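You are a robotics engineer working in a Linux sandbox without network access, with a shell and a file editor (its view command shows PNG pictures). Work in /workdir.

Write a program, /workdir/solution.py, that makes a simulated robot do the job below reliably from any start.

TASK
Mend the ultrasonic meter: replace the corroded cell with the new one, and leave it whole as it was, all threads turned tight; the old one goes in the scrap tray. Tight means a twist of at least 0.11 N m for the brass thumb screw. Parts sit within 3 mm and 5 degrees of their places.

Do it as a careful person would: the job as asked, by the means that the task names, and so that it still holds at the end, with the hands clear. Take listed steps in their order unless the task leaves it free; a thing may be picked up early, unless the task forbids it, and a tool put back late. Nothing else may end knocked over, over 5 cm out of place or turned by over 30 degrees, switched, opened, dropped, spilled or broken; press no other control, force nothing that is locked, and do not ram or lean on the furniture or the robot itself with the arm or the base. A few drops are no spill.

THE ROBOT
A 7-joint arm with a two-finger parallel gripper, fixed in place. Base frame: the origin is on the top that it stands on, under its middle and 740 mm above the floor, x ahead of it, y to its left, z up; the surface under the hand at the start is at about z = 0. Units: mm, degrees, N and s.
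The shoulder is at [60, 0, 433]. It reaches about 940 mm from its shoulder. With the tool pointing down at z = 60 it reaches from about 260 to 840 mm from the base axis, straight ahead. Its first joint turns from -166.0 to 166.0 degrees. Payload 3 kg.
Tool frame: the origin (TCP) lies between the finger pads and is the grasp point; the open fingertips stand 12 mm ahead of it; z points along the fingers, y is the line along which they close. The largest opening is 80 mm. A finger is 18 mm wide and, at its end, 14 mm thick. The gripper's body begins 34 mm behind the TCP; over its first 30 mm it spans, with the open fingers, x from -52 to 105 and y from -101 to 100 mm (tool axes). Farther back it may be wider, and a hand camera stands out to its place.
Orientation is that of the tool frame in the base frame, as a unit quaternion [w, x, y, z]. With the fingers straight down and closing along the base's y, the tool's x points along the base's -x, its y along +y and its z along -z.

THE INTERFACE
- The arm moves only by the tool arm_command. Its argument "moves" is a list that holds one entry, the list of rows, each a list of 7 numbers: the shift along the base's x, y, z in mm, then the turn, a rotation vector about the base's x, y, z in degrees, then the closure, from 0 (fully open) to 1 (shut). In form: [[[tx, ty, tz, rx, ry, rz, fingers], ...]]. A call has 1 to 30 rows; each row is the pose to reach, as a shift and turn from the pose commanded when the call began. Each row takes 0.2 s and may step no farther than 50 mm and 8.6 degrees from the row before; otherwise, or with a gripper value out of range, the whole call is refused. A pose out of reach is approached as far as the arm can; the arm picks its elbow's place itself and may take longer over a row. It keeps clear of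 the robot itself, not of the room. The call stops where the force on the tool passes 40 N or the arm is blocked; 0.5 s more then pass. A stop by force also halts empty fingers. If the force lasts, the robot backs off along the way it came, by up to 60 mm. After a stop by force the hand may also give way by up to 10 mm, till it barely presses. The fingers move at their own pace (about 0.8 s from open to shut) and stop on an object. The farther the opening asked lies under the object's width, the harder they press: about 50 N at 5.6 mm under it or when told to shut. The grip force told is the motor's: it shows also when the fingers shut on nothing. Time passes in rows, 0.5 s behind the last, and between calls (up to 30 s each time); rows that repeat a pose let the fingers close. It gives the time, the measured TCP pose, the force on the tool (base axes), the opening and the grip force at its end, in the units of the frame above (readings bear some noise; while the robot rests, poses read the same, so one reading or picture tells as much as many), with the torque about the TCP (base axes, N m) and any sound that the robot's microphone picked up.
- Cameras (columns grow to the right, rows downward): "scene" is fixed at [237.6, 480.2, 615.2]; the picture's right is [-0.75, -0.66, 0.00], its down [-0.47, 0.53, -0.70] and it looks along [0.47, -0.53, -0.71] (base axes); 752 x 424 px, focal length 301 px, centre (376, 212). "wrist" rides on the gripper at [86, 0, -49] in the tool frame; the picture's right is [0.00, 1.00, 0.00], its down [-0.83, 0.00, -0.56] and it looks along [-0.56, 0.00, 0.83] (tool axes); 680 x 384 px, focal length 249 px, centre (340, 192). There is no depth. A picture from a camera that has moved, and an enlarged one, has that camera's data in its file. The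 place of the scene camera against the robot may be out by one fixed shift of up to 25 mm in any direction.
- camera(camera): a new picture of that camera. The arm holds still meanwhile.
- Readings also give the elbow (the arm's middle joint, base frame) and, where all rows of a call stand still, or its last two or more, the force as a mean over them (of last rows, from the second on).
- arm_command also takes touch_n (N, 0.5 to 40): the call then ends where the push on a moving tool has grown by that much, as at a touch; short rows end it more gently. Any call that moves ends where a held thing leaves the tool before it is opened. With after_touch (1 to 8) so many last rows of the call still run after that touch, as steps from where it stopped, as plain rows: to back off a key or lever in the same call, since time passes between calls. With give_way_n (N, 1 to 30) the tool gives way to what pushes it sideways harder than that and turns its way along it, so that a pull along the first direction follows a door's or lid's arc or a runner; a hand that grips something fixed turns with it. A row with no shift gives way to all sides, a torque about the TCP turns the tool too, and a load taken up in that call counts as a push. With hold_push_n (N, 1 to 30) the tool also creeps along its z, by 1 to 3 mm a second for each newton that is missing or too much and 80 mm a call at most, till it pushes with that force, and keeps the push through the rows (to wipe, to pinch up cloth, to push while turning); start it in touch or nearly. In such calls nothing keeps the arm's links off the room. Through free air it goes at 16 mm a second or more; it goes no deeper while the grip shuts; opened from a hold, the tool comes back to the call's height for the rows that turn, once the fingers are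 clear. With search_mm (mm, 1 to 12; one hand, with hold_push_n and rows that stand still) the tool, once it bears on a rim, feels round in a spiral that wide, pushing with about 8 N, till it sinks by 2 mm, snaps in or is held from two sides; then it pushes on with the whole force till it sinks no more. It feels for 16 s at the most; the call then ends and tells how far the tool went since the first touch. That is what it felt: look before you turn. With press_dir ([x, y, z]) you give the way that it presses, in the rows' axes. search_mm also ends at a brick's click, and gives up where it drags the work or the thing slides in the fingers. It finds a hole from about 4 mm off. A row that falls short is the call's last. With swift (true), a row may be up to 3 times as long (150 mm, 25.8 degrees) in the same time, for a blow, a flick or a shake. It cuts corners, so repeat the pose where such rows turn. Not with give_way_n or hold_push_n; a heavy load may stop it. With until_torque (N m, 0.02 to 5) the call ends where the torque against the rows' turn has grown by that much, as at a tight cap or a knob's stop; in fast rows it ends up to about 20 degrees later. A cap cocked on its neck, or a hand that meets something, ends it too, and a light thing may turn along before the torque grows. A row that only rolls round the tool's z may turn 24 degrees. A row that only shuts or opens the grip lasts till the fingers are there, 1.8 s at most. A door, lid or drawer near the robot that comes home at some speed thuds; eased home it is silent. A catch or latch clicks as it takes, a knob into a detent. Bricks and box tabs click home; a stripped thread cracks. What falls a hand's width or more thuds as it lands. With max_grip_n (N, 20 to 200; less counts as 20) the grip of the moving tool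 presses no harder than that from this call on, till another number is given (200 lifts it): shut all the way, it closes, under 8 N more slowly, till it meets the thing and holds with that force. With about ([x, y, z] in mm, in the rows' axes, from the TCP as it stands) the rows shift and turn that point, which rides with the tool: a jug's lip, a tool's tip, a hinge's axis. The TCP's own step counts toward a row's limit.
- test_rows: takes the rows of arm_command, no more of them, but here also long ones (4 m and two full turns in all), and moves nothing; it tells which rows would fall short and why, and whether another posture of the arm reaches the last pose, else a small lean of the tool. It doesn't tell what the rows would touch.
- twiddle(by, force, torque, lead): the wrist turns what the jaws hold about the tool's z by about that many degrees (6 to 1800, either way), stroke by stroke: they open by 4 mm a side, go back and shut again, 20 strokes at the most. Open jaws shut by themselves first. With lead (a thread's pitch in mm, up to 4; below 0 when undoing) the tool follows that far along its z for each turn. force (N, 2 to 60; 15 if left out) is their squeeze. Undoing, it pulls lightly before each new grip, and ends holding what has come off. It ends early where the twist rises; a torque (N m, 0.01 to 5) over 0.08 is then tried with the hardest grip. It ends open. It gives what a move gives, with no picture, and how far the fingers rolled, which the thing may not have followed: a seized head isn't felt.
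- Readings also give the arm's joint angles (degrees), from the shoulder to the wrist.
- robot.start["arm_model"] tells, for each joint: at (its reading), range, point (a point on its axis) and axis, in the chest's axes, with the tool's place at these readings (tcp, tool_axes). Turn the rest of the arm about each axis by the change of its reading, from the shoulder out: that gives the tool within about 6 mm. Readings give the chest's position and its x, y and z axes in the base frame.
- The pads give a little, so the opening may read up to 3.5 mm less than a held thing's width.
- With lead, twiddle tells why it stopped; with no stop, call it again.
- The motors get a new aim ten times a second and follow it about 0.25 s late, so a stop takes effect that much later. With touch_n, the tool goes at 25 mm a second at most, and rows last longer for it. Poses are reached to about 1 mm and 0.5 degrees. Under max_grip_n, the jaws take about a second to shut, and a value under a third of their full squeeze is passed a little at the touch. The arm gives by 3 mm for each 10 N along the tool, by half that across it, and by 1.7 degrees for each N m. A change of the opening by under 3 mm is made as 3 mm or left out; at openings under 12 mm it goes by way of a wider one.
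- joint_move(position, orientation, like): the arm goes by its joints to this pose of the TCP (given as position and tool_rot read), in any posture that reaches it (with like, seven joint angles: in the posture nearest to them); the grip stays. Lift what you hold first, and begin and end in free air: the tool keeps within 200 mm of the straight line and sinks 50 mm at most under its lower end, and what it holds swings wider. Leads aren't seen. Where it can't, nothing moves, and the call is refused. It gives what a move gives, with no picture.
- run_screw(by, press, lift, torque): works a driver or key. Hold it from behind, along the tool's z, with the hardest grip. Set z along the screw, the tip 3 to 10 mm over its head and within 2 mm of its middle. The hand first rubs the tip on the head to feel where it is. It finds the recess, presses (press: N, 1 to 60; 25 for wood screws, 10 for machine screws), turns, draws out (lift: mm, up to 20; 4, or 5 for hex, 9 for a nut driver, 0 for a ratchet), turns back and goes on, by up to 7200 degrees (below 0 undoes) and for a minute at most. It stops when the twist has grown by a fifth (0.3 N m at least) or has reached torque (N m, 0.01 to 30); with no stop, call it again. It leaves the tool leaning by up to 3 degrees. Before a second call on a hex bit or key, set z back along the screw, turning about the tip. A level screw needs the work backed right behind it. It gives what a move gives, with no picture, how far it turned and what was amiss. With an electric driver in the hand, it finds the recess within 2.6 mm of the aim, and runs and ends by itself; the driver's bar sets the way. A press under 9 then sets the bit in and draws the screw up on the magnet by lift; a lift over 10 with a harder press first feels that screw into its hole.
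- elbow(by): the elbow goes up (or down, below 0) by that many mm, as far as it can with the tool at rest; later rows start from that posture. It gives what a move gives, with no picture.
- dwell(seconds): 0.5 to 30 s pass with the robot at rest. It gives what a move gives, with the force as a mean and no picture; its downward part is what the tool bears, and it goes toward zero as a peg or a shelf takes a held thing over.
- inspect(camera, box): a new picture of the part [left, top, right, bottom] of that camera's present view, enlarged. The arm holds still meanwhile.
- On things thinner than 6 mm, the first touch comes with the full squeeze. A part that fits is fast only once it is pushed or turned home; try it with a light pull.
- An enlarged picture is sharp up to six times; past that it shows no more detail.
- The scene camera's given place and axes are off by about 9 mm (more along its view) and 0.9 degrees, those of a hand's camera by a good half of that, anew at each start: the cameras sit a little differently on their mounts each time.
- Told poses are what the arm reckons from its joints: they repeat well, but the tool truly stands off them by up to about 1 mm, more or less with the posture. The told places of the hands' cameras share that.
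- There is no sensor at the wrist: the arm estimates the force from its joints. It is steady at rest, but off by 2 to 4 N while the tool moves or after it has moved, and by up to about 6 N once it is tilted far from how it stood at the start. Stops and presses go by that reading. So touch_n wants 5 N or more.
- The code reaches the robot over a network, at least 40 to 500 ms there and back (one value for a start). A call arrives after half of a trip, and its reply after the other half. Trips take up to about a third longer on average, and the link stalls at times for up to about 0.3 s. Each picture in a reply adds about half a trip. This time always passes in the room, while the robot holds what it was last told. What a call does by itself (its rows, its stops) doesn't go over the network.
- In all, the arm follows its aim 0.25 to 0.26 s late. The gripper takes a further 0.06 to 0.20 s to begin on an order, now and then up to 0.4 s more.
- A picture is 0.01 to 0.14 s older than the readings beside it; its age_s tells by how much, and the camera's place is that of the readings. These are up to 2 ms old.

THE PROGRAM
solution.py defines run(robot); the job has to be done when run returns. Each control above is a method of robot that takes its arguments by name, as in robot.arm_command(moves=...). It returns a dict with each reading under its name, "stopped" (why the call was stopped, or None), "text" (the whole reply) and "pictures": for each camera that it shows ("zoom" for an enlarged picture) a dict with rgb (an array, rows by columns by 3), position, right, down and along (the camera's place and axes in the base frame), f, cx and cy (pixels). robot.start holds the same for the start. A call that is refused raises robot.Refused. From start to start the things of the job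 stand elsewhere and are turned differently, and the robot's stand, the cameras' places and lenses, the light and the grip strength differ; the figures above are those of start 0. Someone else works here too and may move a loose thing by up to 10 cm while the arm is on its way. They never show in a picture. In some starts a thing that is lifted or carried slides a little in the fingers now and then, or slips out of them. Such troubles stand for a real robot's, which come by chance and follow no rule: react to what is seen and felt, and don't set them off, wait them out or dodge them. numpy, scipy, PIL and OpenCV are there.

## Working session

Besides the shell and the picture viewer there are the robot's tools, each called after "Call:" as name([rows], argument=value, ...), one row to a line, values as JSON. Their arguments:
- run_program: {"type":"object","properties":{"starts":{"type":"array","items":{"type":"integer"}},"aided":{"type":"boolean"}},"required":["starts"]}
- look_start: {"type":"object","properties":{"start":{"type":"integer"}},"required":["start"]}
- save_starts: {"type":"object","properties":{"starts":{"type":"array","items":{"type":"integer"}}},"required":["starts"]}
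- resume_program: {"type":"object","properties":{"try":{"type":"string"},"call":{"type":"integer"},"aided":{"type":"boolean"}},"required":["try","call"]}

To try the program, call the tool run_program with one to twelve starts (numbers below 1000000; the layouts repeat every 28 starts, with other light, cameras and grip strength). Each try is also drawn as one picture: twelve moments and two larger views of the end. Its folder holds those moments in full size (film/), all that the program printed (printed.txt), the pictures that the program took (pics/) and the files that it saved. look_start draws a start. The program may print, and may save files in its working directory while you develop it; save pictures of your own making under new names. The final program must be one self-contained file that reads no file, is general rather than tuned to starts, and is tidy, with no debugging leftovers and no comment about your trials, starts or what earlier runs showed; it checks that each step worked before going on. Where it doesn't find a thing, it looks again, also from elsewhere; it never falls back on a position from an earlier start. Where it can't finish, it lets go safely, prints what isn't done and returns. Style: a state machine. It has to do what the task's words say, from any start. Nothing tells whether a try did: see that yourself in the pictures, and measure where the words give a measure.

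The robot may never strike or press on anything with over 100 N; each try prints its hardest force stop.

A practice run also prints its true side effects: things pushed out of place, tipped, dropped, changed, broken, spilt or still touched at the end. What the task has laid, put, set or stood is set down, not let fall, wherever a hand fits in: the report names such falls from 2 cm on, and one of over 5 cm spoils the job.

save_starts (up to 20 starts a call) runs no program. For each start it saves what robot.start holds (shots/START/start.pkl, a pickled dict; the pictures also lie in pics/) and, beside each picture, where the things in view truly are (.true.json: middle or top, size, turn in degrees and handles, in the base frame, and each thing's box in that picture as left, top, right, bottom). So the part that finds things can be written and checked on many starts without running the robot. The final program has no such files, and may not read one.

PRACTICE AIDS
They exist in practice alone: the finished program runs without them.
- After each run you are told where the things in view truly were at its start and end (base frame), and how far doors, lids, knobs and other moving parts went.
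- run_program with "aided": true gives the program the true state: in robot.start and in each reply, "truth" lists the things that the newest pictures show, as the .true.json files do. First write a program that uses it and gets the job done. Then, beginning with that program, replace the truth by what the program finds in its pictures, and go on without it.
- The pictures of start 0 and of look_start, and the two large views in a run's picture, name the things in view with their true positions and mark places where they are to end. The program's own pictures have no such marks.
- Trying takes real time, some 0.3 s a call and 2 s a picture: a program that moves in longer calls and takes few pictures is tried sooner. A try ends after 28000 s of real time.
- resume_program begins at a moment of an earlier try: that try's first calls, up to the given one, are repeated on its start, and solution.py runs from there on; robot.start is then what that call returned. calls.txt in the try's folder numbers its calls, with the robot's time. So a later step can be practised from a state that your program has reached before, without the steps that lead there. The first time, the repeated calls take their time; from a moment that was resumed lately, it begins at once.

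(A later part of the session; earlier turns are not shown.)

```bash
cd /workdir && cat src/d_arm.py; cat src/z_dev.py; cat build.sh show.sh preset.py
```

```text
# ---------------------------------------------------------------- the arm

class Blocked(Exception):
    """The arm met something, or found no way."""


class Stuck(Blocked):
    """The arm can't go on in its present posture."""


class Dropped(Exception):
    """The held thing has left the fingers; the arguments are its name and the pose from which it fell."""


class Unfinished(Exception):
    """The job can't be carried on."""


def azimuth(pose):
    return heading(place(pose)[:2] - SHOULDER)


def wrist_angle(tool):
    """About where the arm's last joint stands at that tool pose."""
    return wrap(azimuth(tool) - yaw_of(tool) + 225.0) - 45.0


def tool_at(point, wrist):
    """The tool pointing down at a point, with the last joint at about that angle."""
    return level(*point, heading(np.asarray(point)[:2] - SHOULDER) + 180.0 - wrist) @ DOWN


def tool_for(model, joints):
    """The tool's pose at those joint angles, by the robot's model of its arm."""
    chain, tool = motion(z=SHOULDER_Z), motion(*model["tcp"])
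    for point, axis, turn in zip(model["point"], model["axis"], np.subtract(joints, model["at"])):
        chain = chain @ motion(*point, *np.multiply(axis, turn)) @ inverse(motion(*point))
    tool[:3, :3] = np.transpose(model["tool_axes"])
    return chain @ tool


def wrist_frame(tool):
    """A frame on the tool's axis at the height of the wrist, with x away from the shoulder and z up the tool."""
    up, outward = -tool[:3, 2], np.append(place(tool)[:2] - SHOULDER, 0.0)
    left = unit(np.cross(up, outward))
    frame = np.eye(4)
    frame[:3] = np.stack([np.cross(left, up), left, up, place(tool) + WRIST_BEHIND * up], 1)
    return frame


def reachable(tool):
    wrist = apply(wrist_frame(tool), (-WRIST_INWARD, 0, 0))
    return (np.linalg.norm(wrist - (*SHOULDER, SHOULDER_Z)) < WRIST_REACH
            and np.linalg.norm(place(tool)[:2] - SHOULDER) > 250
            and WRIST_ANGLES[0] <= wrist_angle(tool) <= WRIST_ANGLES[1])


def wrist_strain(tool):
    """A cost for turning the last joint far from the middle of its range."""
    off = abs(wrist_angle(tool) + 50)
    return off / 100 + max(off - 140, 0) / 4


def wrist_solids(tool):
    frame = wrist_frame(tool)
    return [(frame, box) for box in WRIST_BOXES]


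def hand_solids(tool, opening, narrowest=None):
    return [(tool, box) for box in HAND_BOXES + finger_boxes(opening, narrowest)] + wrist_solids(tool)


def straight_way(start, end, step, turn=8.0):
    """Poses from start (left out) to end; the hand rolls the way round that its last joint allows."""
    roll = wrap(azimuth(end) - azimuth(start)) - (wrist_angle(end) - wrist_angle(start))
    if abs(wrap(yaw_of(end) - yaw_of(start))) < 20:
        roll = wrap(roll)
    lean = rotation_between(start, motion(rz=-roll) @ end)
    count = max(1, int(np.ceil(max(distance(start, end) / step, np.hypot(roll, np.linalg.norm(lean)) / turn))))
    shift_and_lean, spin = np.append(place(end) - place(start), lean), np.array([0, 0, 0, 0, 0, roll])
    return [stepped(stepped(start, share * shift_and_lean), share * spin) for share in np.arange(1, count + 1) / count]


@dataclass
class Load:
    """What the hand holds: its name, its width between the pads, and its pose in the tool frame."""
    name: str
    width: float
    pose: np.ndarray


class Arm:
    """The robot's controls in terms of tool poses, with the newest readings."""

    def __init__(self, robot):
        self.robot = robot
        self.reading = robot.start
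        self.aim = self.pose  # the commanded pose, from which rows count
        self.closure = 0.0
        self.load = None
        self.lens = robot.start["pictures"]["wrist"]
        self.mount = inverse(self.pose) @ told_pose(self.lens)
        self.mount_error = np.zeros(6)
        self.cast = None

    @property
    def pose(self):
        w, x, y, z = self.reading["tool_rot"]
        pose = np.eye(4)
        pose[:3, :3], pose[:3, 3] = Rotation.from_quat([x, y, z, w]).as_matrix(), self.reading["position"]
        return pose

    @property
    def width(self):
        return self.reading["grip_width"]

    @property
    def force(self):
        return np.array(self.reading["wrist_force"], float)

    @property
    def behind_mast(self):
        return self.reading["elbow"][0] < -130 and self.reading["elbow"][1] < 120

    @property
    def held(self):
        """The pose of the held thing."""
        return self.pose @ self.load.pose

    def bringing(self, pose):
        """The tool pose that brings the held thing to a pose."""
        return pose @ inverse(self.load.pose)

    def holds(self, width):
        return self.reading["gripper_force"] > 3 and -4.5 < self.width - width < 4.5

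    def solids(self, tool, opening=None):
        solids = hand_solids(tool, self.width if opening is None else opening)
        return solids + [(tool @ self.load.pose, SHAPES[self.load.name][0])] if self.load else solids

    def rows(self, rows, **options):
        """Run rows; gives why they were stopped, or None."""
        self.reading = self.robot.arm_command(moves=[[[float(value) for value in row] for row in rows]], **options)
        self.closure, aim = rows[-1][6], stepped(self.aim, rows[-1][:6])
        short = np.any(np.abs(step_between(aim, self.pose)) > 10)
        if self.reading["stopped"] or short:
            self.aim = self.pose
        elif distance(aim, self.pose) < 1.5 and np.any(rows[-1][:6]):
            self.aim = stepped(aim, 0.25 * step_between(aim, self.pose))
        else:
            self.aim = aim
        if self.load and not self.holds(self.load.width):
            dropped, self.load = Dropped(self.load.name, self.held), None
            raise dropped
        if short and not self.reading["stopped"]:
            raise Stuck("the arm fell short")
        return self.reading["stopped"]

    def follow(self, poses, **options):
        """Go through closely spaced poses; gives why the arm stopped short, or None."""
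        while poses:
            rows = []
            while poses and len(rows) < 29 and np.linalg.norm(rotation_between(self.aim, poses[0])) < 165:
                rows.append([*step_between(self.aim, poses[0]), self.closure])
                poses = poses[1:]
            stopped = self.rows(rows + rows[-1:], **options)
            if stopped:
                return stopped
        return None

    def move(self, *corners, step=40.0):
        """Go through free air by way of the corners."""
        starts = (self.aim,) + corners[:-1]
        stopped = self.follow([pose for a, b in zip(starts, corners) for pose in straight_way(a, b, step)])
        if stopped and distance(self.pose, corners[-1]) > 3:
            raise Blocked(stopped)
        if distance(self.pose, self.aim) > 1.5:  # in free air the tool stands where it is commanded
            self.aim = self.pose

    def swing(self, goal, joints):
        """Go by the joints to a pose high in the air, in the posture nearest to those angles."""
        x, y, z, w = Rotation.from_matrix(goal[:3, :3]).as_quat().tolist()
        self.reading = self.robot.joint_move(position=place(goal).tolist(), orientation=[w, x, y, z],
                                             like=[float(angle) for angle in joints])
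        self.aim = self.pose

    def pass_mast(self):
        """Bring an arm that lies behind the robot's mast to the front: stretch it, stand it up, fold it down."""
        first = np.array(self.reading["joint angles"])
        stretched = np.where(np.arange(7) == 3, 12, first)
        standing = np.where(np.arange(7) == 1, 0, stretched)
        postures = np.array([first, stretched, standing, (80, 0, 0, 12, 0, 55, 0), (80, 0, 0, 125, 0, 55, 0)])
        for start, end in zip(postures, postures[1:]):
            for joints in np.linspace(start, end, 5)[1:]:
                self.swing(tool_for(self.robot.start["arm_model"], joints), joints)

    def feel(self, goal, force, step=4.0):
        """Go slowly toward a pose until the push has grown by that force; gives the mm that are left."""
        self.follow(straight_way(self.aim, goal, step), touch_n=force)
        return distance(self.pose, goal)

    def open(self, opening):
        self.load = None
        if abs(self.width - opening) > 1.5 or self.reading["gripper_force"] > 3:
            self.rows([[0, 0, 0, 0, 0, 0, 1 - opening / 80]])

    def shut(self, force):
        self.rows([[0, 0, 0, 0, 0, 0, 1.0]], max_grip_n=force)

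    def twiddle(self, **arguments):
        """Let the wrist turn a screw; gives the reply's words."""
        self.reading = self.robot.twiddle(**arguments)
        self.closure, self.aim = 1 - self.width / 80, self.pose
        return self.reading["text"]

    def _view(self, picture):
        fingers = [(self.pose, grown(box, 1.0)) for box in finger_boxes(self.width)]
        return View(picture, self.mount_error, self.cast, fingers)

    def look(self):
        """A picture of the bench; what the hand holds counts as being in the way."""
        view = self._view(self.robot.camera(camera="wrist")["pictures"]["wrist"])
        if self.load:
            view.blockers.append((self.held, grown(SHAPES[self.load.name][0], 3)))
        return view

    def look_at(self, points):
        """An enlarged picture that takes in those points."""
        whole = View(self.lens)
        pixels = whole.project(points, self.pose @ self.mount @ motion(*self.mount_error))
        low, high = np.clip(pixels.min(0), 0, whole.size), np.clip(pixels.max(0), 0, whole.size)
        size = whole.size * np.clip(((high - low) / whole.size).max(), 0.2, 1.0)
        corner = np.clip((low + high - size) / 2, 0, whole.size - size)
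        box = [int(value) for value in (*corner, *(corner + size))]
        return self._view(self.robot.inspect(camera="wrist", box=box)["pictures"]["zoom"])


# ================================================================ DEV ONLY
import pickle as _pk, time as _time, traceback as _tb
_REC, _LOG, _EVENTS = [], [], []
_TRUTH = {}
def _log(*a): _LOG.append(' '.join(str(x) for x in a))
def _fmt(v):
    if isinstance(v, np.ndarray) and v.shape == (4, 4):
        return '(%.1f %.1f %.1f y%.1f p%.1f r%.1f)' % (*v[:3, 3], yaw_of(v), np.degrees(np.arcsin(np.clip(v[2, 0], -1, 1))), np.degrees(np.arcsin(np.clip(v[2, 1], -1, 1))))
    if isinstance(v, np.ndarray): return str(np.round(v, 2).tolist())
    if isinstance(v, float): return '%.2f' % v
    return str(v)
def _truth(names):
    return ' | '.join('%s %s y%s t%s' % (t['name'][-9:], t.get('centre', t.get('top')), t['yaw'], t.get('tilt')) for t in _TRUTH.values() if any(n in t['name'] for n in names))
def _now(): return _JOBS[0].arm.reading['time'] if _JOBS else 0
def _watch(owner, name, names, show=lambda r, a: _fmt(r)):
    get, put = (globals().get, globals().__setitem__) if owner is None else (lambda n: getattr(owner, n), lambda n, f: setattr(owner, n, f))
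    f = get(name)
    def g(*a, **k):
        r = f(*a, **k); n = names(a) if callable(names) else names
        _log('%6.1f %s' % (_now(), name), show(r, a), ('  TRUE ' + _truth(n)) if _TRUTH and n else '')
        if name in ('fit_held_cell', 'fit_cover'):
            if r is None: _EVENTS.append('unseen')
            elif distance(r, a[1]) > 3 and _JOBS[0].arm.load: _EVENTS.append('slid%.0f' % distance(r, a[1]))
        return r
    put(name, g)
_cellname = lambda n: ['new cell' if n == 'new cell' else 'corroded']
_watch(None, 'find_cell', lambda a: _cellname(a[1])); _watch(None, 'find_tray', ['tray']); _watch(None, 'find_cover', ['cover']); _watch(None, 'find_leaflet', ['leaf'])
_watch(None, 'fit_cover', ['cover'], lambda r, a: _fmt(r) + ' guess ' + _fmt(a[1])); _watch(None, 'fit_held_cell', ['new cell'], lambda r, a: _fmt(r) + ' guess ' + _fmt(a[1]))
_watch(None, 'calibrate', ['cover'], lambda r, a: '%d %s %s' % (len(a[0]), _fmt(r[0]), _fmt(r[1])))
_watch(Arm, 'twiddle', ['screw'], lambda r, a: r.split('chest axes')[1].split('\n', 1)[1:])
_watch(Job, 'screw_is_held', []); _watch(Job, 'leave_screw', ['screw'], lambda r, a: a[1:])
_watch(Job, 'plan_cell_grasp', lambda a: _cellname(a[1]), lambda r, a: _fmt(a[0].things[a[1]]) + (' none' if r is None else ' cost %.1f op %d w %d tool %s' % (r.cost, r.opening, r.width, _fmt(a[0].things[a[1]] @ r.tool))))
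class _Spy:
    def __init__(s, r): s.r = r; s.start = r.start; s.Refused = r.Refused; s.n = 0; s.last = r.start; s.state = ''
    def __getattr__(s, name):
        f = getattr(s.r, name)
        def call(**k):
            load = _JOBS[0].arm.load if _JOBS else None
            if name == 'arm_command' and load and _FAULTS.get(load.name):
                rows = k['moves'][0]; left = _FAULTS[load.name]
                if left[0] < len(rows) - 1:
                    n = left.pop(0); _EVENTS.append('[drop %s]' % load.name); o = 1 - (load.width + 6) / 80
                    k = dict(moves=[[r if i < n else r[:6] + [o] for i, r in enumerate(rows[:n + 3])]], **({'touch_n': k['touch_n']} if 'touch_n' in k else {}))
                    d = f(**k); s.n += 1; _log('     DROP', load.name, d['position'])
                    k = dict(moves=[[[0, 0, 0, 0, 0, 0, o]] * 2]); d = f(**k); s.n += 1; d['stopped'] = 'dev drop'; d['gripper_force'] = 0; s.last = d
                    return d
                left[0] -= len(rows) - 1
            d = f(**k); s.n += 1
            ts = d.get('truth') or []
            if any('screw' in t['name'] for t in ts):
                for key in [key for key in _TRUTH if 'screw' in key]: del _TRUTH[key]
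            for i, t in enumerate(ts): _TRUTH[t['name'] + (str(i) if 'screw' in t['name'] else '')] = t
            if 'position' in d: s.last = d
            if name in ('camera', 'inspect'):
                p = list(d['pictures'].values())[0]
                _REC.append(dict(n=s.n, state=s.state, kind=name, cam=k['camera'], pic={a: b for a, b in p.items() if a != 'rgb'}, truth=d.get('truth'),
                                 reading={a: b for a, b in s.last.items() if a not in ('pictures', 'truth', 'text', 'arm_model')}))
            elif 'position' in d:
                if d.get('stopped') or d.get('sound') or _VERBOSE:
                    _log('     #%d %s t%.1f p%s F%s w%s g%s J7 %.0f %s %s' % (s.n, name, d['time'], d['position'], d['wrist_force'], d['grip_width'], d['gripper_force'], d['joint angles'][6], (d['stopped'] or '')[:70], d.get('sound') or ''))
            return d
        return call
_VERBOSE = False
_JOBS, _FAULTS, _PRESET = [], {}, None
_SHORT = {'locate_meter': 'L', 'survey': 'S', 'undo_screw': 'u', 'fetch_cover': 'fC', 'park_cover': 'pC', 'pull_old_cell': 'pull', 'bin_old_cell': 'bin', 'check_tray': 'ct',
          'fetch_cell': 'fc', 'insert_cell': 'ins', 'check_cell': 'cc', 'seat_cover': 'sC', 'start_screw': 's', 'tighten_screw': 't', 'withdraw': 'W', 'back_off': 'BACK'}
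_run = run
def run(robot):
    spy = _Spy(robot)
    jobs = _JOBS
    if _PRESET:
        spy.start = dict(robot.start, pictures=spy.camera(camera='wrist')['pictures'])
        init = Job.__init__
        def preset(self, r):
            init(self, r); P = {k: np.array(v) for k, v in _PRESET.items()}
            self.set_meter(P['meter']); self.leaflet = P['leaflet']; self.arm.mount_error = P['mount']; self.arm.cast = P['cast']
            self.things.update({'scrap tray': P['tray'], 'new cell': P['cell']}); self.screws = {1: 'loose', -1: 'loose'}; self.surveyed = True
            self.arm.closure = 1 - self.arm.width / 80
        Job.__init__ = preset; Job.locate_meter = lambda self: 'choose_step'
    for name, f in list(vars(Job).items()):
        if callable(f) and f.__code__.co_argcount == 1 and not name.startswith('_') and name in _STATES:
            def wrap_(f, name):
                def g(self):
                    if not jobs: jobs.append(self)
                    spy.state = name; _EVENTS.append(_SHORT.get(name, name))
                    _log('%6.1f == %s (call %d)' % (self.arm.reading['time'], name, spy.n))
                    try: return f(self)
                    except Exception as e:
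                        _EVENTS.append('!%s(%s)' % (type(e).__name__, str(e.args[0] if e.args else '')[:60]))
                        _log('       !! %s %s at %s' % (type(e).__name__, e.args[:1], [x.name + ':' + str(x.lineno) for x in _tb.extract_tb(e.__traceback__)][1:])); raise
                return g
            setattr(Job, name, wrap_(f, name))
    try: _run(spy)
    finally:
        j = jobs[0]
        _log('END', _fmt(j.meter), _truth(['cover', 'screw', 'cell', 'tray']))
        open('log.txt', 'w').write('\n'.join(_LOG) + '\n'); print(' '.join(_EVENTS))
        _pk.dump(dict(rec=_REC, mount=j.arm.mount_error, cast=j.arm.cast, meter=j.meter, leaflet=j.leaflet, things=j.things, truth=_TRUTH), open('rec.pkl', 'wb'))
_STATES = [s for s in STATES if s != "choose_step"]
#!/bin/bash
# build.sh [dev]
cd /workdir
cat src/a_geom.py src/b_view.py src/c_find.py src/d_arm.py src/e_job.py > solution.py
if [ "$1" = dev ]; then cat src/z_dev.py >> solution.py; [ -n "$2" ] && echo "$2" >> solution.py; fi
python3 -c "import ast;ast.parse(open('solution.py').read())" && wc -l solution.py
#!/bin/bash
# show.sh run start...
r=$1; shift
for s in "$@"; do echo "######## $s"; grep -v ' lcd \| pull rise\|screw   ' runs/${r}_start$s/log.txt | cut -c1-${W:-230}; done
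# preset.py RUN START : prints the dev line that restores the job state after both screws are loose
import sys,pickle,re,numpy as np
d='runs/%s_start%s'%tuple(sys.argv[1:3]); r=pickle.load(open(d+'/rec.pkl','rb')); t=open(d+'/log.txt').read()
m=re.search(r'new=\(([-\d.]+) ([-\d.]+) ([-\d.]+) y([-\d.]+)',t); x,y,z,a=map(float,m.groups()); a=np.radians(a)
cell=[[np.cos(a),-np.sin(a),0,x],[np.sin(a),np.cos(a),0,y],[0,0,1,z],[0,0,0,1]]
P=dict(meter=r['meter'],leaflet=r['leaflet'],mount=r['mount'],cast=r['cast'],tray=r['things']['scrap tray'],cell=cell)
print('_PRESET=',{k:np.array(v,float).tolist() for k,v in P.items()})
print('import random,os; _R=random.Random(os.urandom(8))')
```

```bash
cd /workdir && cat x_notight.py && ./build.sh dev "$(cat x_notight.py; echo '_VERBOSE=True')" && sed -n 300,392p src/e_job.py
```

```text
Job.start_screw=lambda self: 'withdraw'
1795 solution.py
        self.arm.shut(grip)
        if not self.arm.holds(2 * HEAD_RADIUS):
            raise Blocked("the fingers did not close on a screw's head")
        stopped = self.arm.rows(turn + turn[-1:] + back)
        if stopped:
            raise Blocked(stopped)

    def screw_is_held(self):
        """Try the screw between the fingers with a light pull."""
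        arm = self.arm
        arm.shut(200)
        start = arm.aim
        held = arm.feel(raised(start, 3.5), 8, step=1.2) > 1.8
        arm.open(28)
        arm.move(start)
        return held

    def leave_screw(self, end, state):
        self.screws[end] = state
        self.arm.move(raised(self.arm.pose, 28))
        return "choose_step"

    def undo_screw(self):
        end = next(end for end, state in self.screws.items() if state != "loose")
        fresh = self.screws[end] == "tight"
        self.reach_screw(end, 0 if fresh else THREAD_PITCH * THREAD_ANGLE / 360, 70)
        self.screws[end] = "started"
        for _ in range(int(THREAD_ANGLE / STROKE) if fresh else 0):
            self.stroke(1, 200)
        for _ in range(12):
            self.stroke(1, 200)
            if not self.screw_is_held():
                return self.leave_screw(end, "loose")
        raise Blocked("a screw does not come off its thread")

    def start_screw(self):
        end = next(end for end, state in self.screws.items() if state == "loose")
        self.reach_screw(end, THREAD_PITCH * THREAD_ANGLE / 360, -165)
        self.stroke(-1, 20)
        for _ in range(3):
            self.stroke(-1, 20)
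            if self.screw_is_held():
                return self.leave_screw(end, "started")
        self.cover_state = "astray"
        raise Blocked("a screw does not take its thread")

    def tighten_screw(self):
        arm = self.arm
        end = next(end for end, state in reversed(self.screws.items()) if state == "started")
        strokes = int(THREAD_ANGLE / STROKE) - 2
        self.reach_screw(end, THREAD_PITCH * strokes * STROKE / 360, -165)
        for _ in range(strokes):
            self.stroke(-1, 20)
        for torque in TIGHT_TORQUES:
            arm.move(self.screw_pose(end, 0.3, -100))
            words = arm.twiddle(by=720, force=15, torque=torque, lead=THREAD_PITCH)
            if "rose to the torque" in words:
                arm.shut(200)
                arm.follow([arm.aim @ motion(rz=turn) for turn in range(4, FINAL_NIP + 1, 4)])
                arm.open(30)
                return self.leave_screw(end, "tight")
        raise Blocked("a screw does not come tight")

    # ------------------------------------------------------------ the cover

    def measure_cover(self):
        """Look closely at the lying cover; gives whether it was made out."""
        guess = self.things["cover"]
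        cover = fit_cover(self.close_look(guess, COVER_BOX, 10), guess, (5, 4, 4, 4, 5, 4))
        if cover is not None:
            self.things["cover"] = cover
        return cover is not None

    def plan_cover_grasp(self):
        """The plainest tool pose on the cover that leaves the hand clear of all else."""
        cover, obstacles = self.things["cover"], self.obstacles("cover")
        for lean, along, height in grid((0, -7, 7, -14, 14, -21, 21), (0, -15, 15), (23, 27, 31)):
            tool = from_above(cover @ motion(along), height) @ motion(rx=lean)
            if reachable(tool) and gap(pack(hand_solids(tool, COVER_OPENING, COVER_WIDTH)), obstacles) > 1.5:
                return tool
        raise Blocked("the fingers find no room at the cover")

    def fetch_cover(self):
        arm, last = self.arm, self.things["cover"]
        arm.open(COVER_OPENING)
        if self.cover_state != "on":
            self.search("cover", lambda view: find_cover(view, last))
        if self.cover_state != "in the way":
            self.cover_state = "astray"
        if tilt_of(self.things["cover"]) > 42:
            return "right_cover"
        self.travel(raised(self.plan_cover_grasp(), 45, self.things["cover"][:3, 2]))
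        if not self.measure_cover():
```

Call:
run_program(starts=[1015,1017,1026,1000,1004,1006,1025], aided=true)

```text
start 1015: the program ran to its end; ended at 548 s after 255 calls; force stops 0; side effects: none; picture: runs/063_start1015/film.png
truly, at the start (base frame, mm): white battery cover middle [105.0, 588.0, 92.0], turned -135.0 degrees; new cell middle [111.0, 457.0, 9.0], turned -146.0 degrees; brass thumb screw middle [136.0, 620.0, 97.0], turned -135.0 degrees; brass thumb screw middle [74.0, 557.0, 97.0], turned -135.0 degrees; scrap tray top [354.0, 665.0, 4.0], turned 45.0 degrees
truly, at the end (base frame, mm): white battery cover middle [105.0, 589.0, 92.0], turned -135.0 degrees; brass thumb screw middle [136.0, 620.0, 101.0], turned 59.0 degrees; brass thumb screw middle [74.0, 557.0, 101.0], turned 54.0 degrees; corroded cell middle [346.0, 670.0, 13.0], turned -135.0 degrees; scrap tray top [354.0, 665.0, 4.0], turned 45.0 degrees; leaflet middle [231.0, 378.0, 133.0], turned -131.0 degrees; scrap tray middle [354.0, 665.0, 15.0], turned -135.0 degrees
L S u u fC pC pull bin ct fc !Blocked(stopped in row 9: the arm was blocked (forearm on something ) BACK fc !Blocked(stopped in row 2: the arm was blocked; the commanded pose is) BACK fc !Blocked(stopped in row 2: the arm was blocked (forearm on something ) BACK fc !Blocked(stopped in row 2: the arm was blocked (forearm on something ) BACK fc !Blocked(stopped in row 2: the arm was blocked; the commanded pose is) BACK fc !Blocked(stopped in row 2: the arm was blocked (forearm on something ) BACK fc !Blocked(stopped in row 2: the arm was blocked (forearm on something ) BACK fc !Blocked(stopped in row 2: the arm was blocked (forearm on something ) BACK fc !Blocked(stopped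 in row 8: the arm was blocked (forearm on something ) BACK fc !Blocked(the fingers find no room at the new cell) BACK fC pC fc ins lay_cell_down !Dropped(new cell) BACK fc fc ins cc fC sC s W

start 1017: the program ran to its end; ended at 408 s after 222 calls; force stops 1, the hardest at 40 N; side effects: none; picture: runs/063_start1017/film.png
truly, at the start (base frame, mm): white battery cover middle [490.0, 292.0, 92.0], turned 180.0 degrees; new cell middle [310.0, 410.0, 9.0], turned -10.0 degrees; brass thumb screw middle [534.0, 292.0, 97.0], turned -180.0 degrees; brass thumb screw middle [446.0, 292.0, 97.0], turned -180.0 degrees; scrap tray top [720.0, 170.0, 4.0], turned 0.0 degrees; leaflet middle [448.0, -46.0, 133.0], turned -177.0 degrees; scrap tray middle [720.0, 170.0, 15.0], turned 180.0 degrees
truly, at the end (base frame, mm): white battery cover middle [490.0, 291.0, 92.0], turned -180.0 degrees; brass thumb screw middle [534.0, 292.0, 101.0], turned 14.0 degrees; brass thumb screw middle [446.0, 292.0, 101.0], turned 7.0 degrees; corroded cell middle [722.0, 171.0, 13.0], turned 180.0 degrees; scrap tray top [720.0, 170.0, 4.0], turned 0.0 degrees; scrap tray middle [720.0, 170.0, 15.0], turned -180.0 degrees; leaflet middle [448.0, -46.0, 133.0], turned -177.0 degrees
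L S u u fC pC pull bin !Dropped(old cell) BACK fc !Blocked(the fingers find no room at the old cell) BACK fC pC fc bin !Dropped(old cell) BACK fc bin ct fc ins cc fC sC s W

start 1026: the program ran to its end; ended at 336 s after 158 calls; force stops 0; side effects: none; picture: runs/063_start1026/film.png
truly, at the start (base frame, mm): white battery cover middle [208.0, 440.0, 92.0], turned -90.0 degrees; new cell middle [340.0, 328.0, 9.0], turned -165.0 degrees; brass thumb screw middle [208.0, 484.0, 97.0], turned -90.0 degrees; brass thumb screw middle [208.0, 396.0, 97.0], turned -90.0 degrees; scrap tray top [330.0, 670.0, 4.0], turned 90.0 degrees
truly, at the end (base frame, mm): white battery cover middle [208.0, 440.0, 92.0], turned -90.0 degrees; brass thumb screw middle [208.0, 484.0, 101.0], turned 104.0 degrees; brass thumb screw middle [208.0, 396.0, 101.0], turned 104.0 degrees; corroded cell middle [326.0, 666.0, 13.0], turned -45.0 degrees; scrap tray top [330.0, 670.0, 4.0], turned 90.0 degrees; leaflet middle [495.0, 499.0, 133.0], turned -90.0 degrees; scrap tray middle [330.0, 670.0, 15.0], turned -90.0 degrees
L S u u fC pC pull bin ct fc ins cc fC sC s W

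start 1000: the program ran to its end; ended at 321 s after 173 calls; force stops 0; side effects: none; picture: runs/063_start1000/film.png
truly, at the start (base frame, mm): white battery cover middle [540.0, 242.0, 92.0], turned 180.0 degrees; new cell middle [408.0, 41.0, 9.0], turned -4.0 degrees; brass thumb screw middle [584.0, 242.0, 97.0], turned -180.0 degrees; brass thumb screw middle [496.0, 242.0, 97.0], turned -180.0 degrees; scrap tray top [770.0, 120.0, 4.0], turned 0.0 degrees; leaflet middle [514.0, -116.0, 133.0], turned 177.0 degrees; scrap tray middle [770.0, 120.0, 15.0], turned 180.0 degrees
truly, at the end (base frame, mm): white battery cover middle [541.0, 243.0, 92.0], turned -180.0 degrees; brass thumb screw middle [584.0, 242.0, 101.0], turned 12.0 degrees; brass thumb screw middle [496.0, 242.0, 101.0], turned 14.0 degrees; corroded cell middle [769.0, 119.0, 13.0], turned 180.0 degrees; scrap tray top [770.0, 120.0, 4.0], turned 0.0 degrees; scrap tray middle [770.0, 120.0, 15.0], turned 180.0 degrees; leaflet middle [514.0, -116.0, 133.0], turned 177.0 degrees
L S u u fC pC pull bin ct fc ins lay_cell_down fc ins cc fC sC s W

start 1004: the program ran to its end; ended at 336 s after 160 calls; force stops 0; side effects: none; picture: runs/063_start1004/film.png
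truly, at the start (base frame, mm): white battery cover middle [246.0, 518.0, 92.0], turned -135.0 degrees; new cell middle [317.0, 670.0, 9.0], turned 46.0 degrees; brass thumb screw middle [277.0, 549.0, 97.0], turned -135.0 degrees; brass thumb screw middle [215.0, 486.0, 97.0], turned -135.0 degrees; scrap tray top [495.0, 594.0, 4.0], turned 45.0 degrees; leaflet middle [375.0, 227.0, 133.0], turned -138.0 degrees
truly, at the end (base frame, mm): white battery cover middle [246.0, 518.0, 92.0], turned -135.0 degrees; brass thumb screw middle [277.0, 549.0, 101.0], turned 59.0 degrees; brass thumb screw middle [215.0, 486.0, 101.0], turned 58.0 degrees; corroded cell middle [492.0, 596.0, 13.0], turned -135.0 degrees; scrap tray top [495.0, 594.0, 4.0], turned 45.0 degrees; leaflet middle [375.0, 227.0, 133.0], turned -138.0 degrees; scrap tray middle [495.0, 594.0, 15.0], turned -135.0 degrees
L S u u fC pC pull bin ct fc ins cc fC sC s W

start 1006: the program ran to its end; ended at 316 s after 159 calls; force stops 0; side effects: none; picture: runs/063_start1006/film.png
truly, at the start (base frame, mm): white battery cover middle [588.0, -175.0, 92.0], turned 135.0 degrees; new cell middle [419.0, 32.0, 11.0], turned -103.0 degrees; brass thumb screw middle [619.0, -206.0, 97.0], turned 135.0 degrees; brass thumb screw middle [557.0, -144.0, 97.0], turned 135.0 degrees; scrap tray top [665.0, -424.0, 4.0], turned -45.0 degrees
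truly, at the end (base frame, mm): white battery cover middle [589.0, -175.0, 92.0], turned 135.0 degrees; brass thumb screw middle [619.0, -206.0, 101.0], turned -32.0 degrees; brass thumb screw middle [557.0, -144.0, 101.0], turned -31.0 degrees; corroded cell middle [662.0, -422.0, 13.0], turned 136.0 degrees; scrap tray top [665.0, -424.0, 4.0], turned -45.0 degrees; leaflet middle [310.0, -308.0, 133.0], turned 138.0 degrees; scrap tray middle [665.0, -424.0, 15.0], turned 135.0 degrees
L S u u fC pC pull bin ct fc ins cc fC sC s W

start 1025: the program ran to its end; ended at 311 s after 169 calls; force stops 0; side effects: none; picture: runs/063_start1025/film.png
truly, at the start (base frame, mm): white battery cover middle [320.0, 402.0, 92.0], turned 45.0 degrees; new cell middle [386.0, 543.0, 9.0], turned 104.0 degrees; brass thumb screw middle [288.0, 371.0, 97.0], turned 45.0 degrees; brass thumb screw middle [351.0, 433.0, 97.0], turned 45.0 degrees; scrap tray top [371.0, 316.0, 4.0], turned 54.0 degrees; leaflet middle [121.0, 619.0, 133.0], turned 42.0 degrees; scrap tray middle [371.0, 316.0, 15.0], turned -126.0 degrees
truly, at the end (base frame, mm): white battery cover middle [320.0, 402.0, 92.0], turned 45.0 degrees; brass thumb screw middle [288.0, 371.0, 101.0], turned -116.0 degrees; brass thumb screw middle [351.0, 433.0, 101.0], turned -115.0 degrees; corroded cell middle [370.0, 316.0, 13.0], turned 98.0 degrees; scrap tray top [371.0, 316.0, 4.0], turned 54.0 degrees; scrap tray middle [371.0, 316.0, 15.0], turned -126.0 degrees; leaflet middle [121.0, 619.0, 133.0], turned 42.0 degrees
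L S u u fC pC pull bin ct fc ins !Dropped(new cell) BACK fc ins cc fC sC s W
```

```bash
cd /workdir && cp final.py solution.py && awk '/== fetch_cell/{f=1} f' runs/063_start1015/log.txt | cut -c1-220 | head -150
```

```text
 289.7 == fetch_cell (call 127)
     #128 arm_command t292.7 p[180.6, 523.6, 172.8] F[0.8, -0.7, 0.0] w57.8 g0.2 J7 -116 stopped in row 9: the arm was blocked (forearm on something outside);  
       !! Blocked ('stopped in row 9: the arm was blocked (forearm on something outside); the commanded pose is now the measured one',) at ['fetch_cell:1497', 'search:1175', 'travel:1155', 'move:942']
 292.7 == back_off (call 128)
     #129 arm_command t293.8 p[179.0, 524.1, 178.4] F[0.1, -1.4, -0.6] w57.8 g0.1 J7 -116 stopped in row 2: the arm was blocked; the commanded pose is now the m 
 293.8 == fetch_cell (call 129)
     #130 arm_command t294.9 p[173.5, 520.0, 175.5] F[-0.1, -1.4, 0.1] w57.8 g0.1 J7 -116 stopped in row 2: the arm was blocked; the commanded pose is now the m 
       !! Blocked ('stopped in row 2: the arm was blocked; the commanded pose is now the measured one',) at ['fetch_cell:1497', 'search:1175', 'travel:1155', 'move:942']
 294.9 == back_off (call 130)
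     #131 arm_command t296.2 p[170.4, 520.2, 185.7] F[0.4, -0.3, 0.0] w57.8 g0.1 J7 -117 stopped in row 3: the arm was blocked (forearm on something outside);  
 296.2 == fetch_cell (call 131)
     #132 arm_command t297.2 p[165.8, 516.8, 184.5] F[0.6, -1.0, -0.9] w57.8 g0.1 J7 -116 stopped in row 2: the arm was blocked (forearm on something outside);  
       !! Blocked ('stopped in row 2: the arm was blocked (forearm on something outside); the commanded pose is now the measured one',) at ['fetch_cell:1497', 'search:1175', 'travel:1155', 'move:942']
 297.2 == back_off (call 132)
     #133 arm_command t298.4 p[161.6, 516.8, 193.5] F[0.7, -0.8, -1.7] w57.8 g0.0 J7 -116 stopped in row 3: the arm was blocked (forearm on something outside);  
 298.4 == fetch_cell (call 133)
     #134 arm_command t299.5 p[156.2, 512.0, 191.1] F[-0.1, -0.9, 0.0] w57.8 g0.0 J7 -116 stopped in row 2: the arm was blocked (forearm on something outside);  
       !! Blocked ('stopped in row 2: the arm was blocked (forearm on something outside); the commanded pose is now the measured one',) at ['fetch_cell:1497', 'search:1175', 'travel:1155', 'move:942']
 299.5 == back_off (call 134)
     #135 arm_command t300.7 p[153.6, 513.1, 199.8] F[0.6, -0.9, 0.5] w57.8 g0.1 J7 -116 stopped in row 3: the arm was blocked; the commanded pose is now the m 
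 300.7 == fetch_cell (call 135)
     #136 arm_command t301.8 p[141.7, 501.1, 191.1] F[-0.6, -1.9, 1.1] w57.8 g0.0 J7 -115 stopped in row 2: the arm was blocked; the commanded pose is now the m 
       !! Blocked ('stopped in row 2: the arm was blocked; the commanded pose is now the measured one',) at ['fetch_cell:1497', 'search:1175', 'travel:1155', 'move:942']
 301.8 == back_off (call 136)
     #137 arm_command t303.1 p[139.8, 501.5, 200.8] F[-0.5, -1.7, -1.2] w57.8 g0.0 J7 -116 stopped in row 3: the arm was blocked (forearm on something outside);  
 303.1 == fetch_cell (call 137)
     #138 arm_command t304.4 p[109.9, 459.4, 160.3] F[-0.6, -0.4, 1.1] w57.8 g0.1 J7 -111  
 304.4 find_cell (113.4 455.0 10.2 y-135.9 p1.1 r-0.0)   TRUE new cell [111.0, 457.0, 9.0] y-146.0 t0
 304.4 plan_cell_grasp (113.4 455.0 10.2 y-135.9 p1.1 r-0.0) none   TRUE new cell [111.0, 457.0, 9.0] y-146.0 t0
     #140 arm_command t313.0 p[109.8, 459.5, 160.3] F[-0.6, -0.3, 1.1] w49.5 g0.1 J7 -111  
     #141 arm_command t314.1 p[107.5, 457.9, 160.3] F[-0.9, 0.0, 0.5] w49.5 g0.0 J7 -111 stopped in row 2: the arm was blocked (forearm on something outside);  
       !! Blocked ('stopped in row 2: the arm was blocked (forearm on something outside); the commanded pose is now the measured one',) at ['fetch_cell:1503', 'travel:1155', 'move:942']
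 314.1 == back_off (call 141)
     #142 arm_command t315.3 p[105.3, 457.7, 166.7] F[-1.0, -0.1, -0.4] w49.5 g0.1 J7 -111 stopped in row 3: the arm was blocked (forearm on something outside);  
 315.3 == fetch_cell (call 142)
     #143 arm_command t316.5 p[108.2, 456.5, 161.8] F[-0.7, 0.5, -0.4] w49.5 g0.2 J7 -111 stopped in row 2: the arm was blocked (forearm on something outside);  
       !! Blocked ('stopped in row 2: the arm was blocked (forearm on something outside); the commanded pose is now the measured one',) at ['fetch_cell:1497', 'search:1175', 'travel:1155', 'move:942']
 316.5 == back_off (call 143)
     #144 arm_command t317.6 p[105.9, 456.6, 165.7] F[-0.5, 0.7, -0.4] w49.5 g0.1 J7 -111 stopped in row 2: the arm was blocked (forearm on something outside);  
 317.6 == fetch_cell (call 144)
     #145 arm_command t319.7 p[109.0, 456.1, 162.4] F[-0.2, 0.6, -0.5] w49.5 g0.0 J7 -112 stopped in row 2: the arm was blocked (forearm on something outside);  
       !! Blocked ('stopped in row 2: the arm was blocked (forearm on something outside); the commanded pose is now the measured one',) at ['fetch_cell:1497', 'search:1175', 'travel:1155', 'move:942']
 319.7 == back_off (call 145)
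     #146 arm_command t321.4 p[108.9, 456.1, 197.0] F[-1.1, -0.1, -2.1] w49.5 g0.0 J7 -115  
 321.4 == fetch_cell (call 146)
     #147 arm_command t322.6 p[113.3, 455.1, 159.6] F[-0.3, -0.4, -0.5] w49.5 g0.1 J7 -112  
 322.6 find_cell (111.9 457.7 10.2 y-147.3 p-1.0 r-0.0)   TRUE new cell [111.0, 457.0, 9.0] y-146.0 t0
 322.6 plan_cell_grasp (111.9 457.7 10.2 y-147.3 p-1.0 r-0.0) cost 47.0 op 80 w 50 tool (100.1 455.2 26.6 y122.8 p6.0 r1.0)   TRUE new cell [111.0, 457.0, 9.0] y-146.0 t0
     #149 arm_command t330.0 p[113.2, 455.1, 159.6] F[-0.4, -0.3, -0.4] w79.5 g0.0 J7 -112  
     #150 arm_command t333.0 p[100.3, 455.7, 160.9] F[-0.6, 0.3, 0.1] w79.5 g0.0 J7 -150 stopped in row 8: the arm was blocked (forearm on something outside);  
       !! Blocked ('stopped in row 8: the arm was blocked (forearm on something outside); the commanded pose is now the measured one',) at ['fetch_cell:1503', 'travel:1155', 'move:942']
 333.0 == back_off (call 150)
     #151 arm_command t334.8 p[100.0, 455.0, 195.5] F[-0.2, -0.2, -1.0] w79.5 g0.0 J7 -153  
 334.8 == fetch_cell (call 151)
     #152 arm_command t336.7 p[111.5, 457.7, 160.5] F[0.2, -2.1, -0.1] w79.5 g0.1 J7 -124  
 336.7 find_cell None   TRUE new cell [111.0, 457.0, 9.0] y-146.0 t0
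     #154 arm_command t342.3 p[112.0, 457.5, 214.6] F[-0.9, -0.7, -1.5] w79.5 g0.1 J7 15  
     #155 arm_command t345.2 p[112.1, 457.6, 240.3] F[0.4, -0.7, -0.4] w79.5 g0.0 J7 79  
 345.2 find_cell (110.6 458.0 9.9 y-146.1 p-0.2 r0.0)   TRUE new cell [111.0, 457.0, 9.0] y-146.0 t0
 345.2 plan_cell_grasp (110.6 458.0 9.9 y-146.1 p-0.2 r0.0) none   TRUE new cell [111.0, 457.0, 9.0] y-146.0 t0
     #157 arm_command t353.1 p[112.1, 457.7, 240.2] F[0.4, -0.7, -0.5] w49.5 g0.2 J7 79  
     #158 arm_command t354.4 p[110.3, 457.6, 179.9] F[-0.1, 1.0, 0.4] w49.5 g0.1 J7 92  
 354.4 find_cell (110.2 457.6 9.6 y-145.8 p0.2 r0.0)   TRUE new cell [111.0, 457.0, 9.0] y-146.0 t0
 354.4 plan_cell_grasp (111.6 458.1 9.0 y-145.8 p-1.8 r0.0) none   TRUE new cell [111.0, 457.0, 9.0] y-146.0 t0
       !! Blocked ('the fingers find no room at the new cell',) at ['fetch_cell:1516']
 354.4 == back_off (call 159)
     #160 arm_command t362.9 p[110.6, 457.4, 214.4] F[-1.1, -1.1, -1.3] w49.5 g0.2 J7 86  
 362.9 == fetch_cover (call 160)
     #161 arm_command t364.0 p[110.7, 457.4, 214.4] F[-1.0, -1.0, -1.4] w57.8 g0.0 J7 86  
     #162 arm_command t365.6 p[145.3, 548.0, 233.2] F[-0.8, -0.9, -0.9] w57.8 g0.1 J7 88  
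 365.6 find_cover (148.2 544.8 79.8 y-134.3 p-3.3 r8.4)   TRUE ery cover [145.0, 548.0, 98.0] y-135.0 t0
     #164 arm_command t370.6 p[137.7, 549.2, 151.2] F[-0.3, -1.9, 1.8] w57.8 g0.1 J7 71  
 370.6 fit_cover (144.8 548.1 85.0 y-135.4 p0.2 r0.9) guess (148.2 544.8 79.8 y-134.3 p-3.3 r8.4)   TRUE ery cover [145.0, 548.0, 98.0] y-135.0 t0
     #166 arm_command t373.7 p[145.1, 549.0, 128.1] F[0.7, 1.2, -0.4] w57.8 g0.1 J7 66  
     #167 arm_command t375.9 p[144.9, 548.9, 107.6] F[0.1, 0.3, 0.4] w57.8 g0.0 J7 68  
     #168 arm_command t377.5 p[144.9, 548.9, 107.7] F[0.3, 0.4, 0.6] w44.2 g45.0 J7 68  
     #169 arm_command t379.4 p[145.4, 549.1, 120.1] F[-0.3, -0.5, -2.7] w44.2 g44.4 J7 68  
     #170 arm_command t380.8 p[144.4, 548.5, 128.3] F[-1.0, -0.8, -2.3] w44.2 g44.8 J7 67  
 380.8 == park_cover (call 170)
     #171 arm_command t385.1 p[146.9, 743.8, 55.1] F[-0.9, 0.1, -1.5] w44.2 g44.8 J7 55  
 385.1 fit_cover (147.7 743.3 30.7 y-135.1 p-0.2 r-1.0) guess (146.9 743.8 32.1 y-135.2 p-0.0 r-0.1)   TRUE ery cover [147.0, 743.0, 45.0] y-135.0 t1
     #173 arm_command t386.7 p[147.2, 744.0, 54.8] F[-1.1, -0.2, -1.9] w44.2 g44.6 J7 54  
     #174 arm_command t388.2 p[145.9, 744.8, 46.4] F[-1.5, 0.4, -0.5] w44.2 g44.7 J7 54  
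 388.2 fit_cover (146.5 743.8 22.1 y-135.0 p0.2 r0.0) guess (146.9 743.9 22.0 y-135.0 p0.1 r0.1)   TRUE ery cover [146.0, 744.0, 37.0] y-135.0 t0
     #176 arm_command t389.8 p[146.1, 744.8, 46.6] F[-1.6, 0.4, -0.4] w44.2 g44.3 J7 54  
     #177 arm_command t391.5 p[146.8, 744.9, 32.8] F[-1.8, -0.2, -0.6] w44.2 g45.0 J7 54  
 391.5 fit_cover (147.4 744.5 8.4 y-135.0 p-0.3 r0.0) guess (147.6 744.1 8.5 y-135.1 p-0.3 r-0.0)   TRUE ery cover [147.0, 744.0, 23.0] y-135.0 t0
     #179 arm_command t393.1 p[146.8, 744.9, 32.7] F[-1.6, -0.1, -0.6] w44.2 g45.0 J7 54  
     #180 arm_command t395.1 p[147.3, 744.9, 23.7] F[0.7, -0.5, 3.1] w44.2 g44.8 J7 53  
     #181 arm_command t396.2 p[147.0, 745.0, 22.4] F[-0.6, -1.3, 0.7] w58.1 g0.1 J7 53  
     #182 arm_command t397.6 p[146.8, 745.0, 67.2] F[0.8, -1.0, -1.0] w58.1 g0.0 J7 54  
 397.6 fit_cover (147.7 744.6 -0.2 y-135.0 p-0.1 r-0.2) guess (147.7 744.4 -0.7 y-135.1 p0.1 r-0.0)   TRUE ery cover [147.0, 744.0, 14.0] y-135.0 t0
 397.6 == fetch_cell (call 183)
     #184 arm_command t401.2 p[111.5, 458.1, 158.3] F[0.8, 1.4, 0.8] w58.1 g0.0 J7 69  
 401.2 find_cell (110.5 457.5 9.3 y-146.0 p0.2 r0.1)   TRUE new cell [111.0, 457.0, 9.0] y-146.0 t0
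 401.2 plan_cell_grasp (110.5 457.5 9.3 y-146.0 p0.2 r0.1) cost 26.0 op 80 w 50 tool (101.4 451.4 19.3 y124.0 p-0.1 r-0.2)   TRUE new cell [111.0, 457.0, 9.0] y-146.0 t0
     #186 arm_command t407.9 p[111.4, 458.4, 158.2] F[0.8, 1.2, 0.8] w79.9 g0.0 J7 69  
     #187 arm_command t413.1 p[105.3, 453.9, 158.7] F[-0.7, 0.7, -1.4] w79.9 g0.0 J7 -80  
     #188 arm_command t417.0 p[100.9, 451.0, 68.9] F[-0.2, -0.2, 0.1] w79.9 g0.1 J7 -164  
 417.0 find_cell (109.9 457.6 9.5 y-147.2 p0.3 r-0.0)   TRUE new cell [111.0, 457.0, 9.0] y-146.0 t0
 417.0 plan_cell_grasp (110.1 457.5 9.3 y-146.3 p-0.5 r0.0) cost 26.0 op 80 w 50 tool (100.9 451.4 19.2 y123.7 p0.0 r0.5)   TRUE new cell [111.0, 457.0, 9.0] y-146.0 t0
     #190 arm_command t424.2 p[100.8, 451.6, 47.3] F[0.6, -0.4, 0.6] w79.9 g0.0 J7 -162  
     #191 arm_command t426.7 p[101.2, 451.4, 19.3] F[-0.5, 0.7, 0.9] w79.9 g0.1 J7 -161  
     #192 arm_command t428.6 p[101.1, 451.4, 19.2] F[-0.5, 0.5, 1.0] w48.8 g45.0 J7 -161  
     #193 arm_command t430.3 p[101.2, 451.1, 43.9] F[1.3, 0.2, -0.2] w48.8 g44.7 J7 -162  
 430.3 == insert_cell (call 193)
 430.3 == lay_cell_down (call 193)
     #194 arm_command t432.9 p[8.9, 416.2, 79.8] F[0.0, -0.4, 1.8] w7.6 g0.0 J7 -157 stopped in row 8: the held thing left the tool; the commanded pose is  
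       !! Dropped ('new cell',) at ['lay_cell_down:1576', 'travel:1155', 'move:940', 'follow:932', 'rows:920']
 432.9 == back_off (call 194)
     #195 arm_command t434.2 p[8.8, 416.4, 79.8] F[0.4, -0.3, 1.6] w25.1 g0.0 J7 -157  
     #196 arm_command t436.0 p[8.6, 416.0, 114.7] F[0.0, 0.7, 0.6] w25.1 g0.0 J7 -160  
 436.0 == fetch_cell (call 196)
     #197 arm_command t438.2 p[9.5, 416.0, 219.8] F[0.3, -2.5, -0.5] w25.1 g0.0 J7 -125  
 438.2 find_cell (76.5 452.5 10.7 y37.1 p2.7 r0.0)   TRUE new cell [77.0, 454.0, 18.0] y44.0 t148
 438.2 plan_cell_grasp (76.5 452.5 10.7 y37.1 p2.7 r0.0) cost 14.5 op 25 w 18 tool (72.3 450.9 17.9 y-142.9 p-2.7 r-10.0)   TRUE new cell [77.0, 454.0, 18.0] y44.0 t148
     #199 arm_command t444.1 p[52.5, 440.0, 115.2] F[-1.2, 0.4, 0.2] w25.1 g0.0 J7 42  
     #200 arm_command t446.9 p[72.1, 450.5, 68.4] F[-0.7, -0.2, -0.5] w25.1 g0.1 J7 102  
 446.9 find_cell None   TRUE new cell [77.0, 454.0, 18.0] y44.0 t148
 446.9 == fetch_cell (call 201)
     #202 arm_command t449.1 p[76.7, 452.2, 159.8] F[0.2, -1.5, -1.6] w25.1 g0.0 J7 89  
 449.1 find_cell (78.1 456.8 11.6 y43.2 p3.8 r0.0)   TRUE new cell [77.0, 454.0, 18.0] y44.0 t148
 449.1 plan_cell_grasp (78.1 456.8 11.6 y43.2 p3.8 r0.0) cost 11.5 op 50 w 18 tool (66.7 462.6 15.9 y-136.8 p-3.8 r0.0)   TRUE new cell [77.0, 454.0, 18.0] y44.0 t148
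     #204 arm_command t451.3 p[76.7, 452.4, 160.0] F[0.2, -1.1, -0.9] w50.2 g0.0 J7 89  
     #205 arm_command t452.6 p[66.4, 462.6, 86.2] F[-0.6, -1.7, -0.3] w50.2 g0.0 J7 100  
 452.6 find_cell (76.6 454.7 17.3 y43.2 p17.9 r0.0)   TRUE new cell [77.0, 454.0, 18.0] y44.0 t148
 452.6 plan_cell_grasp (76.1 454.3 17.7 y43.4 p20.6 r0.0) cost 11.5 op 25 w 18 tool (71.7 451.3 20.5 y43.4 p20.6 r9.4)   TRUE new cell [77.0, 454.0, 18.0] y44.0 t148
     #207 arm_command t455.4 p[66.4, 462.6, 86.2] F[-0.5, -1.7, -0.4] w25.1 g0.2 J7 100  
     #208 arm_command t460.9 p[71.3, 452.2, 92.3] F[1.7, -0.4, -2.0] w25.1 g0.1 J7 -50  
     #209 arm_command t462.6 p[71.3, 451.6, 48.1] F[1.5, -0.9, -1.3] w25.1 g0.1 J7 -54  
     #210 arm_command t465.0 p[71.6, 451.4, 20.5] F[-0.9, -1.5, 0.4] w25.1 g0.1 J7 -53  
     #211 arm_command t466.1 p[71.7, 451.4, 20.5] F[-0.7, -1.3, 0.4] w16.8 g44.7 J7 -53  
     #212 arm_command t467.8 p[71.8, 451.6, 45.8] F[0.7, -1.0, -1.6] w16.8 g44.8 J7 -54  
 467.8 == insert_cell (call 212)
     #213 arm_command t474.6 p[64.4, 603.9, 129.7] F[-0.7, -1.1, -1.2] w16.5 g44.9 J7 46  
     #214 arm_command t476.5 p[75.5, 624.0, 129.1] F[-0.3, -0.6, -1.7] w16.5 g44.6 J7 73  
 476.5 fit_held_cell (73.7 620.4 124.7 y-135.6 p2.7 r7.0) guess (73.0 620.8 124.7 y-135.0 p0.3 r7.0)   TRUE new cell [73.0, 620.0, 125.0] y-136.0 t145
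     #216 arm_command t478.4 p[106.6, 592.4, 129.6] F[-0.9, -0.4, -1.8] w16.5 g45.2 J7 74  
 478.4 fit_held_cell (104.7 588.3 125.1 y-135.2 p0.3 r6.9) guess (105.0 589.0 125.0 y-135.4 p0.3 r6.9)   TRUE new cell [105.0, 588.0, 125.0] y-135.0 t145
     #218 arm_command t480.1 p[106.8, 592.3, 116.6] F[-0.4, -0.6, -0.2] w16.5 g45.0 J7 75  
 480.1 fit_held_cell (105.0 588.5 112.2 y-135.1 p0.3 r6.9) guess (104.9 588.1 112.1 y-135.0 p0.3 r6.9)   TRUE new cell [105.0, 589.0, 112.0] y-135.0 t145
     #220 arm_command t481.6 p[106.6, 592.5, 114.7] F[-0.3, -0.6, -0.3] w16.5 g45.0 J7 75  
     #221 arm_command t484.8 p[106.8, 592.6, 94.6] F[0.7, -7.3, 15.3] w16.5 g45.5 J7 77  
     #222 arm_command t485.9 p[106.8, 592.5, 94.8] F[0.5, -2.5, 4.6] w16.5 g45.1 J7 77  
     #223 arm_command t487.5 p[106.8, 592.5, 94.7] F[-0.1, -0.3, 0.5] w24.8 g0.1 J7 77  
     #224 arm_command t488.6 p[106.8, 592.2, 119.3] F[-0.1, -1.3, -2.0] w24.8 g0.1 J7 76  
 488.6 == check_cell (call 224)
     #225 arm_command t489.8 p[106.7, 592.2, 119.2] F[-0.2, -1.3, -2.0] w5.3 g0.0 J7 76  
     #226 arm_command t494.9 p[104.7, 589.0, 121.2] F[0.7, 1.1, -0.3] w5.3 g0.0 J7 -84  
     #227 arm_command t496.3 p[105.3, 588.0, 122.5] F[0.5, -0.8, 1.1] w5.3 g0.0 J7 -99  
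```

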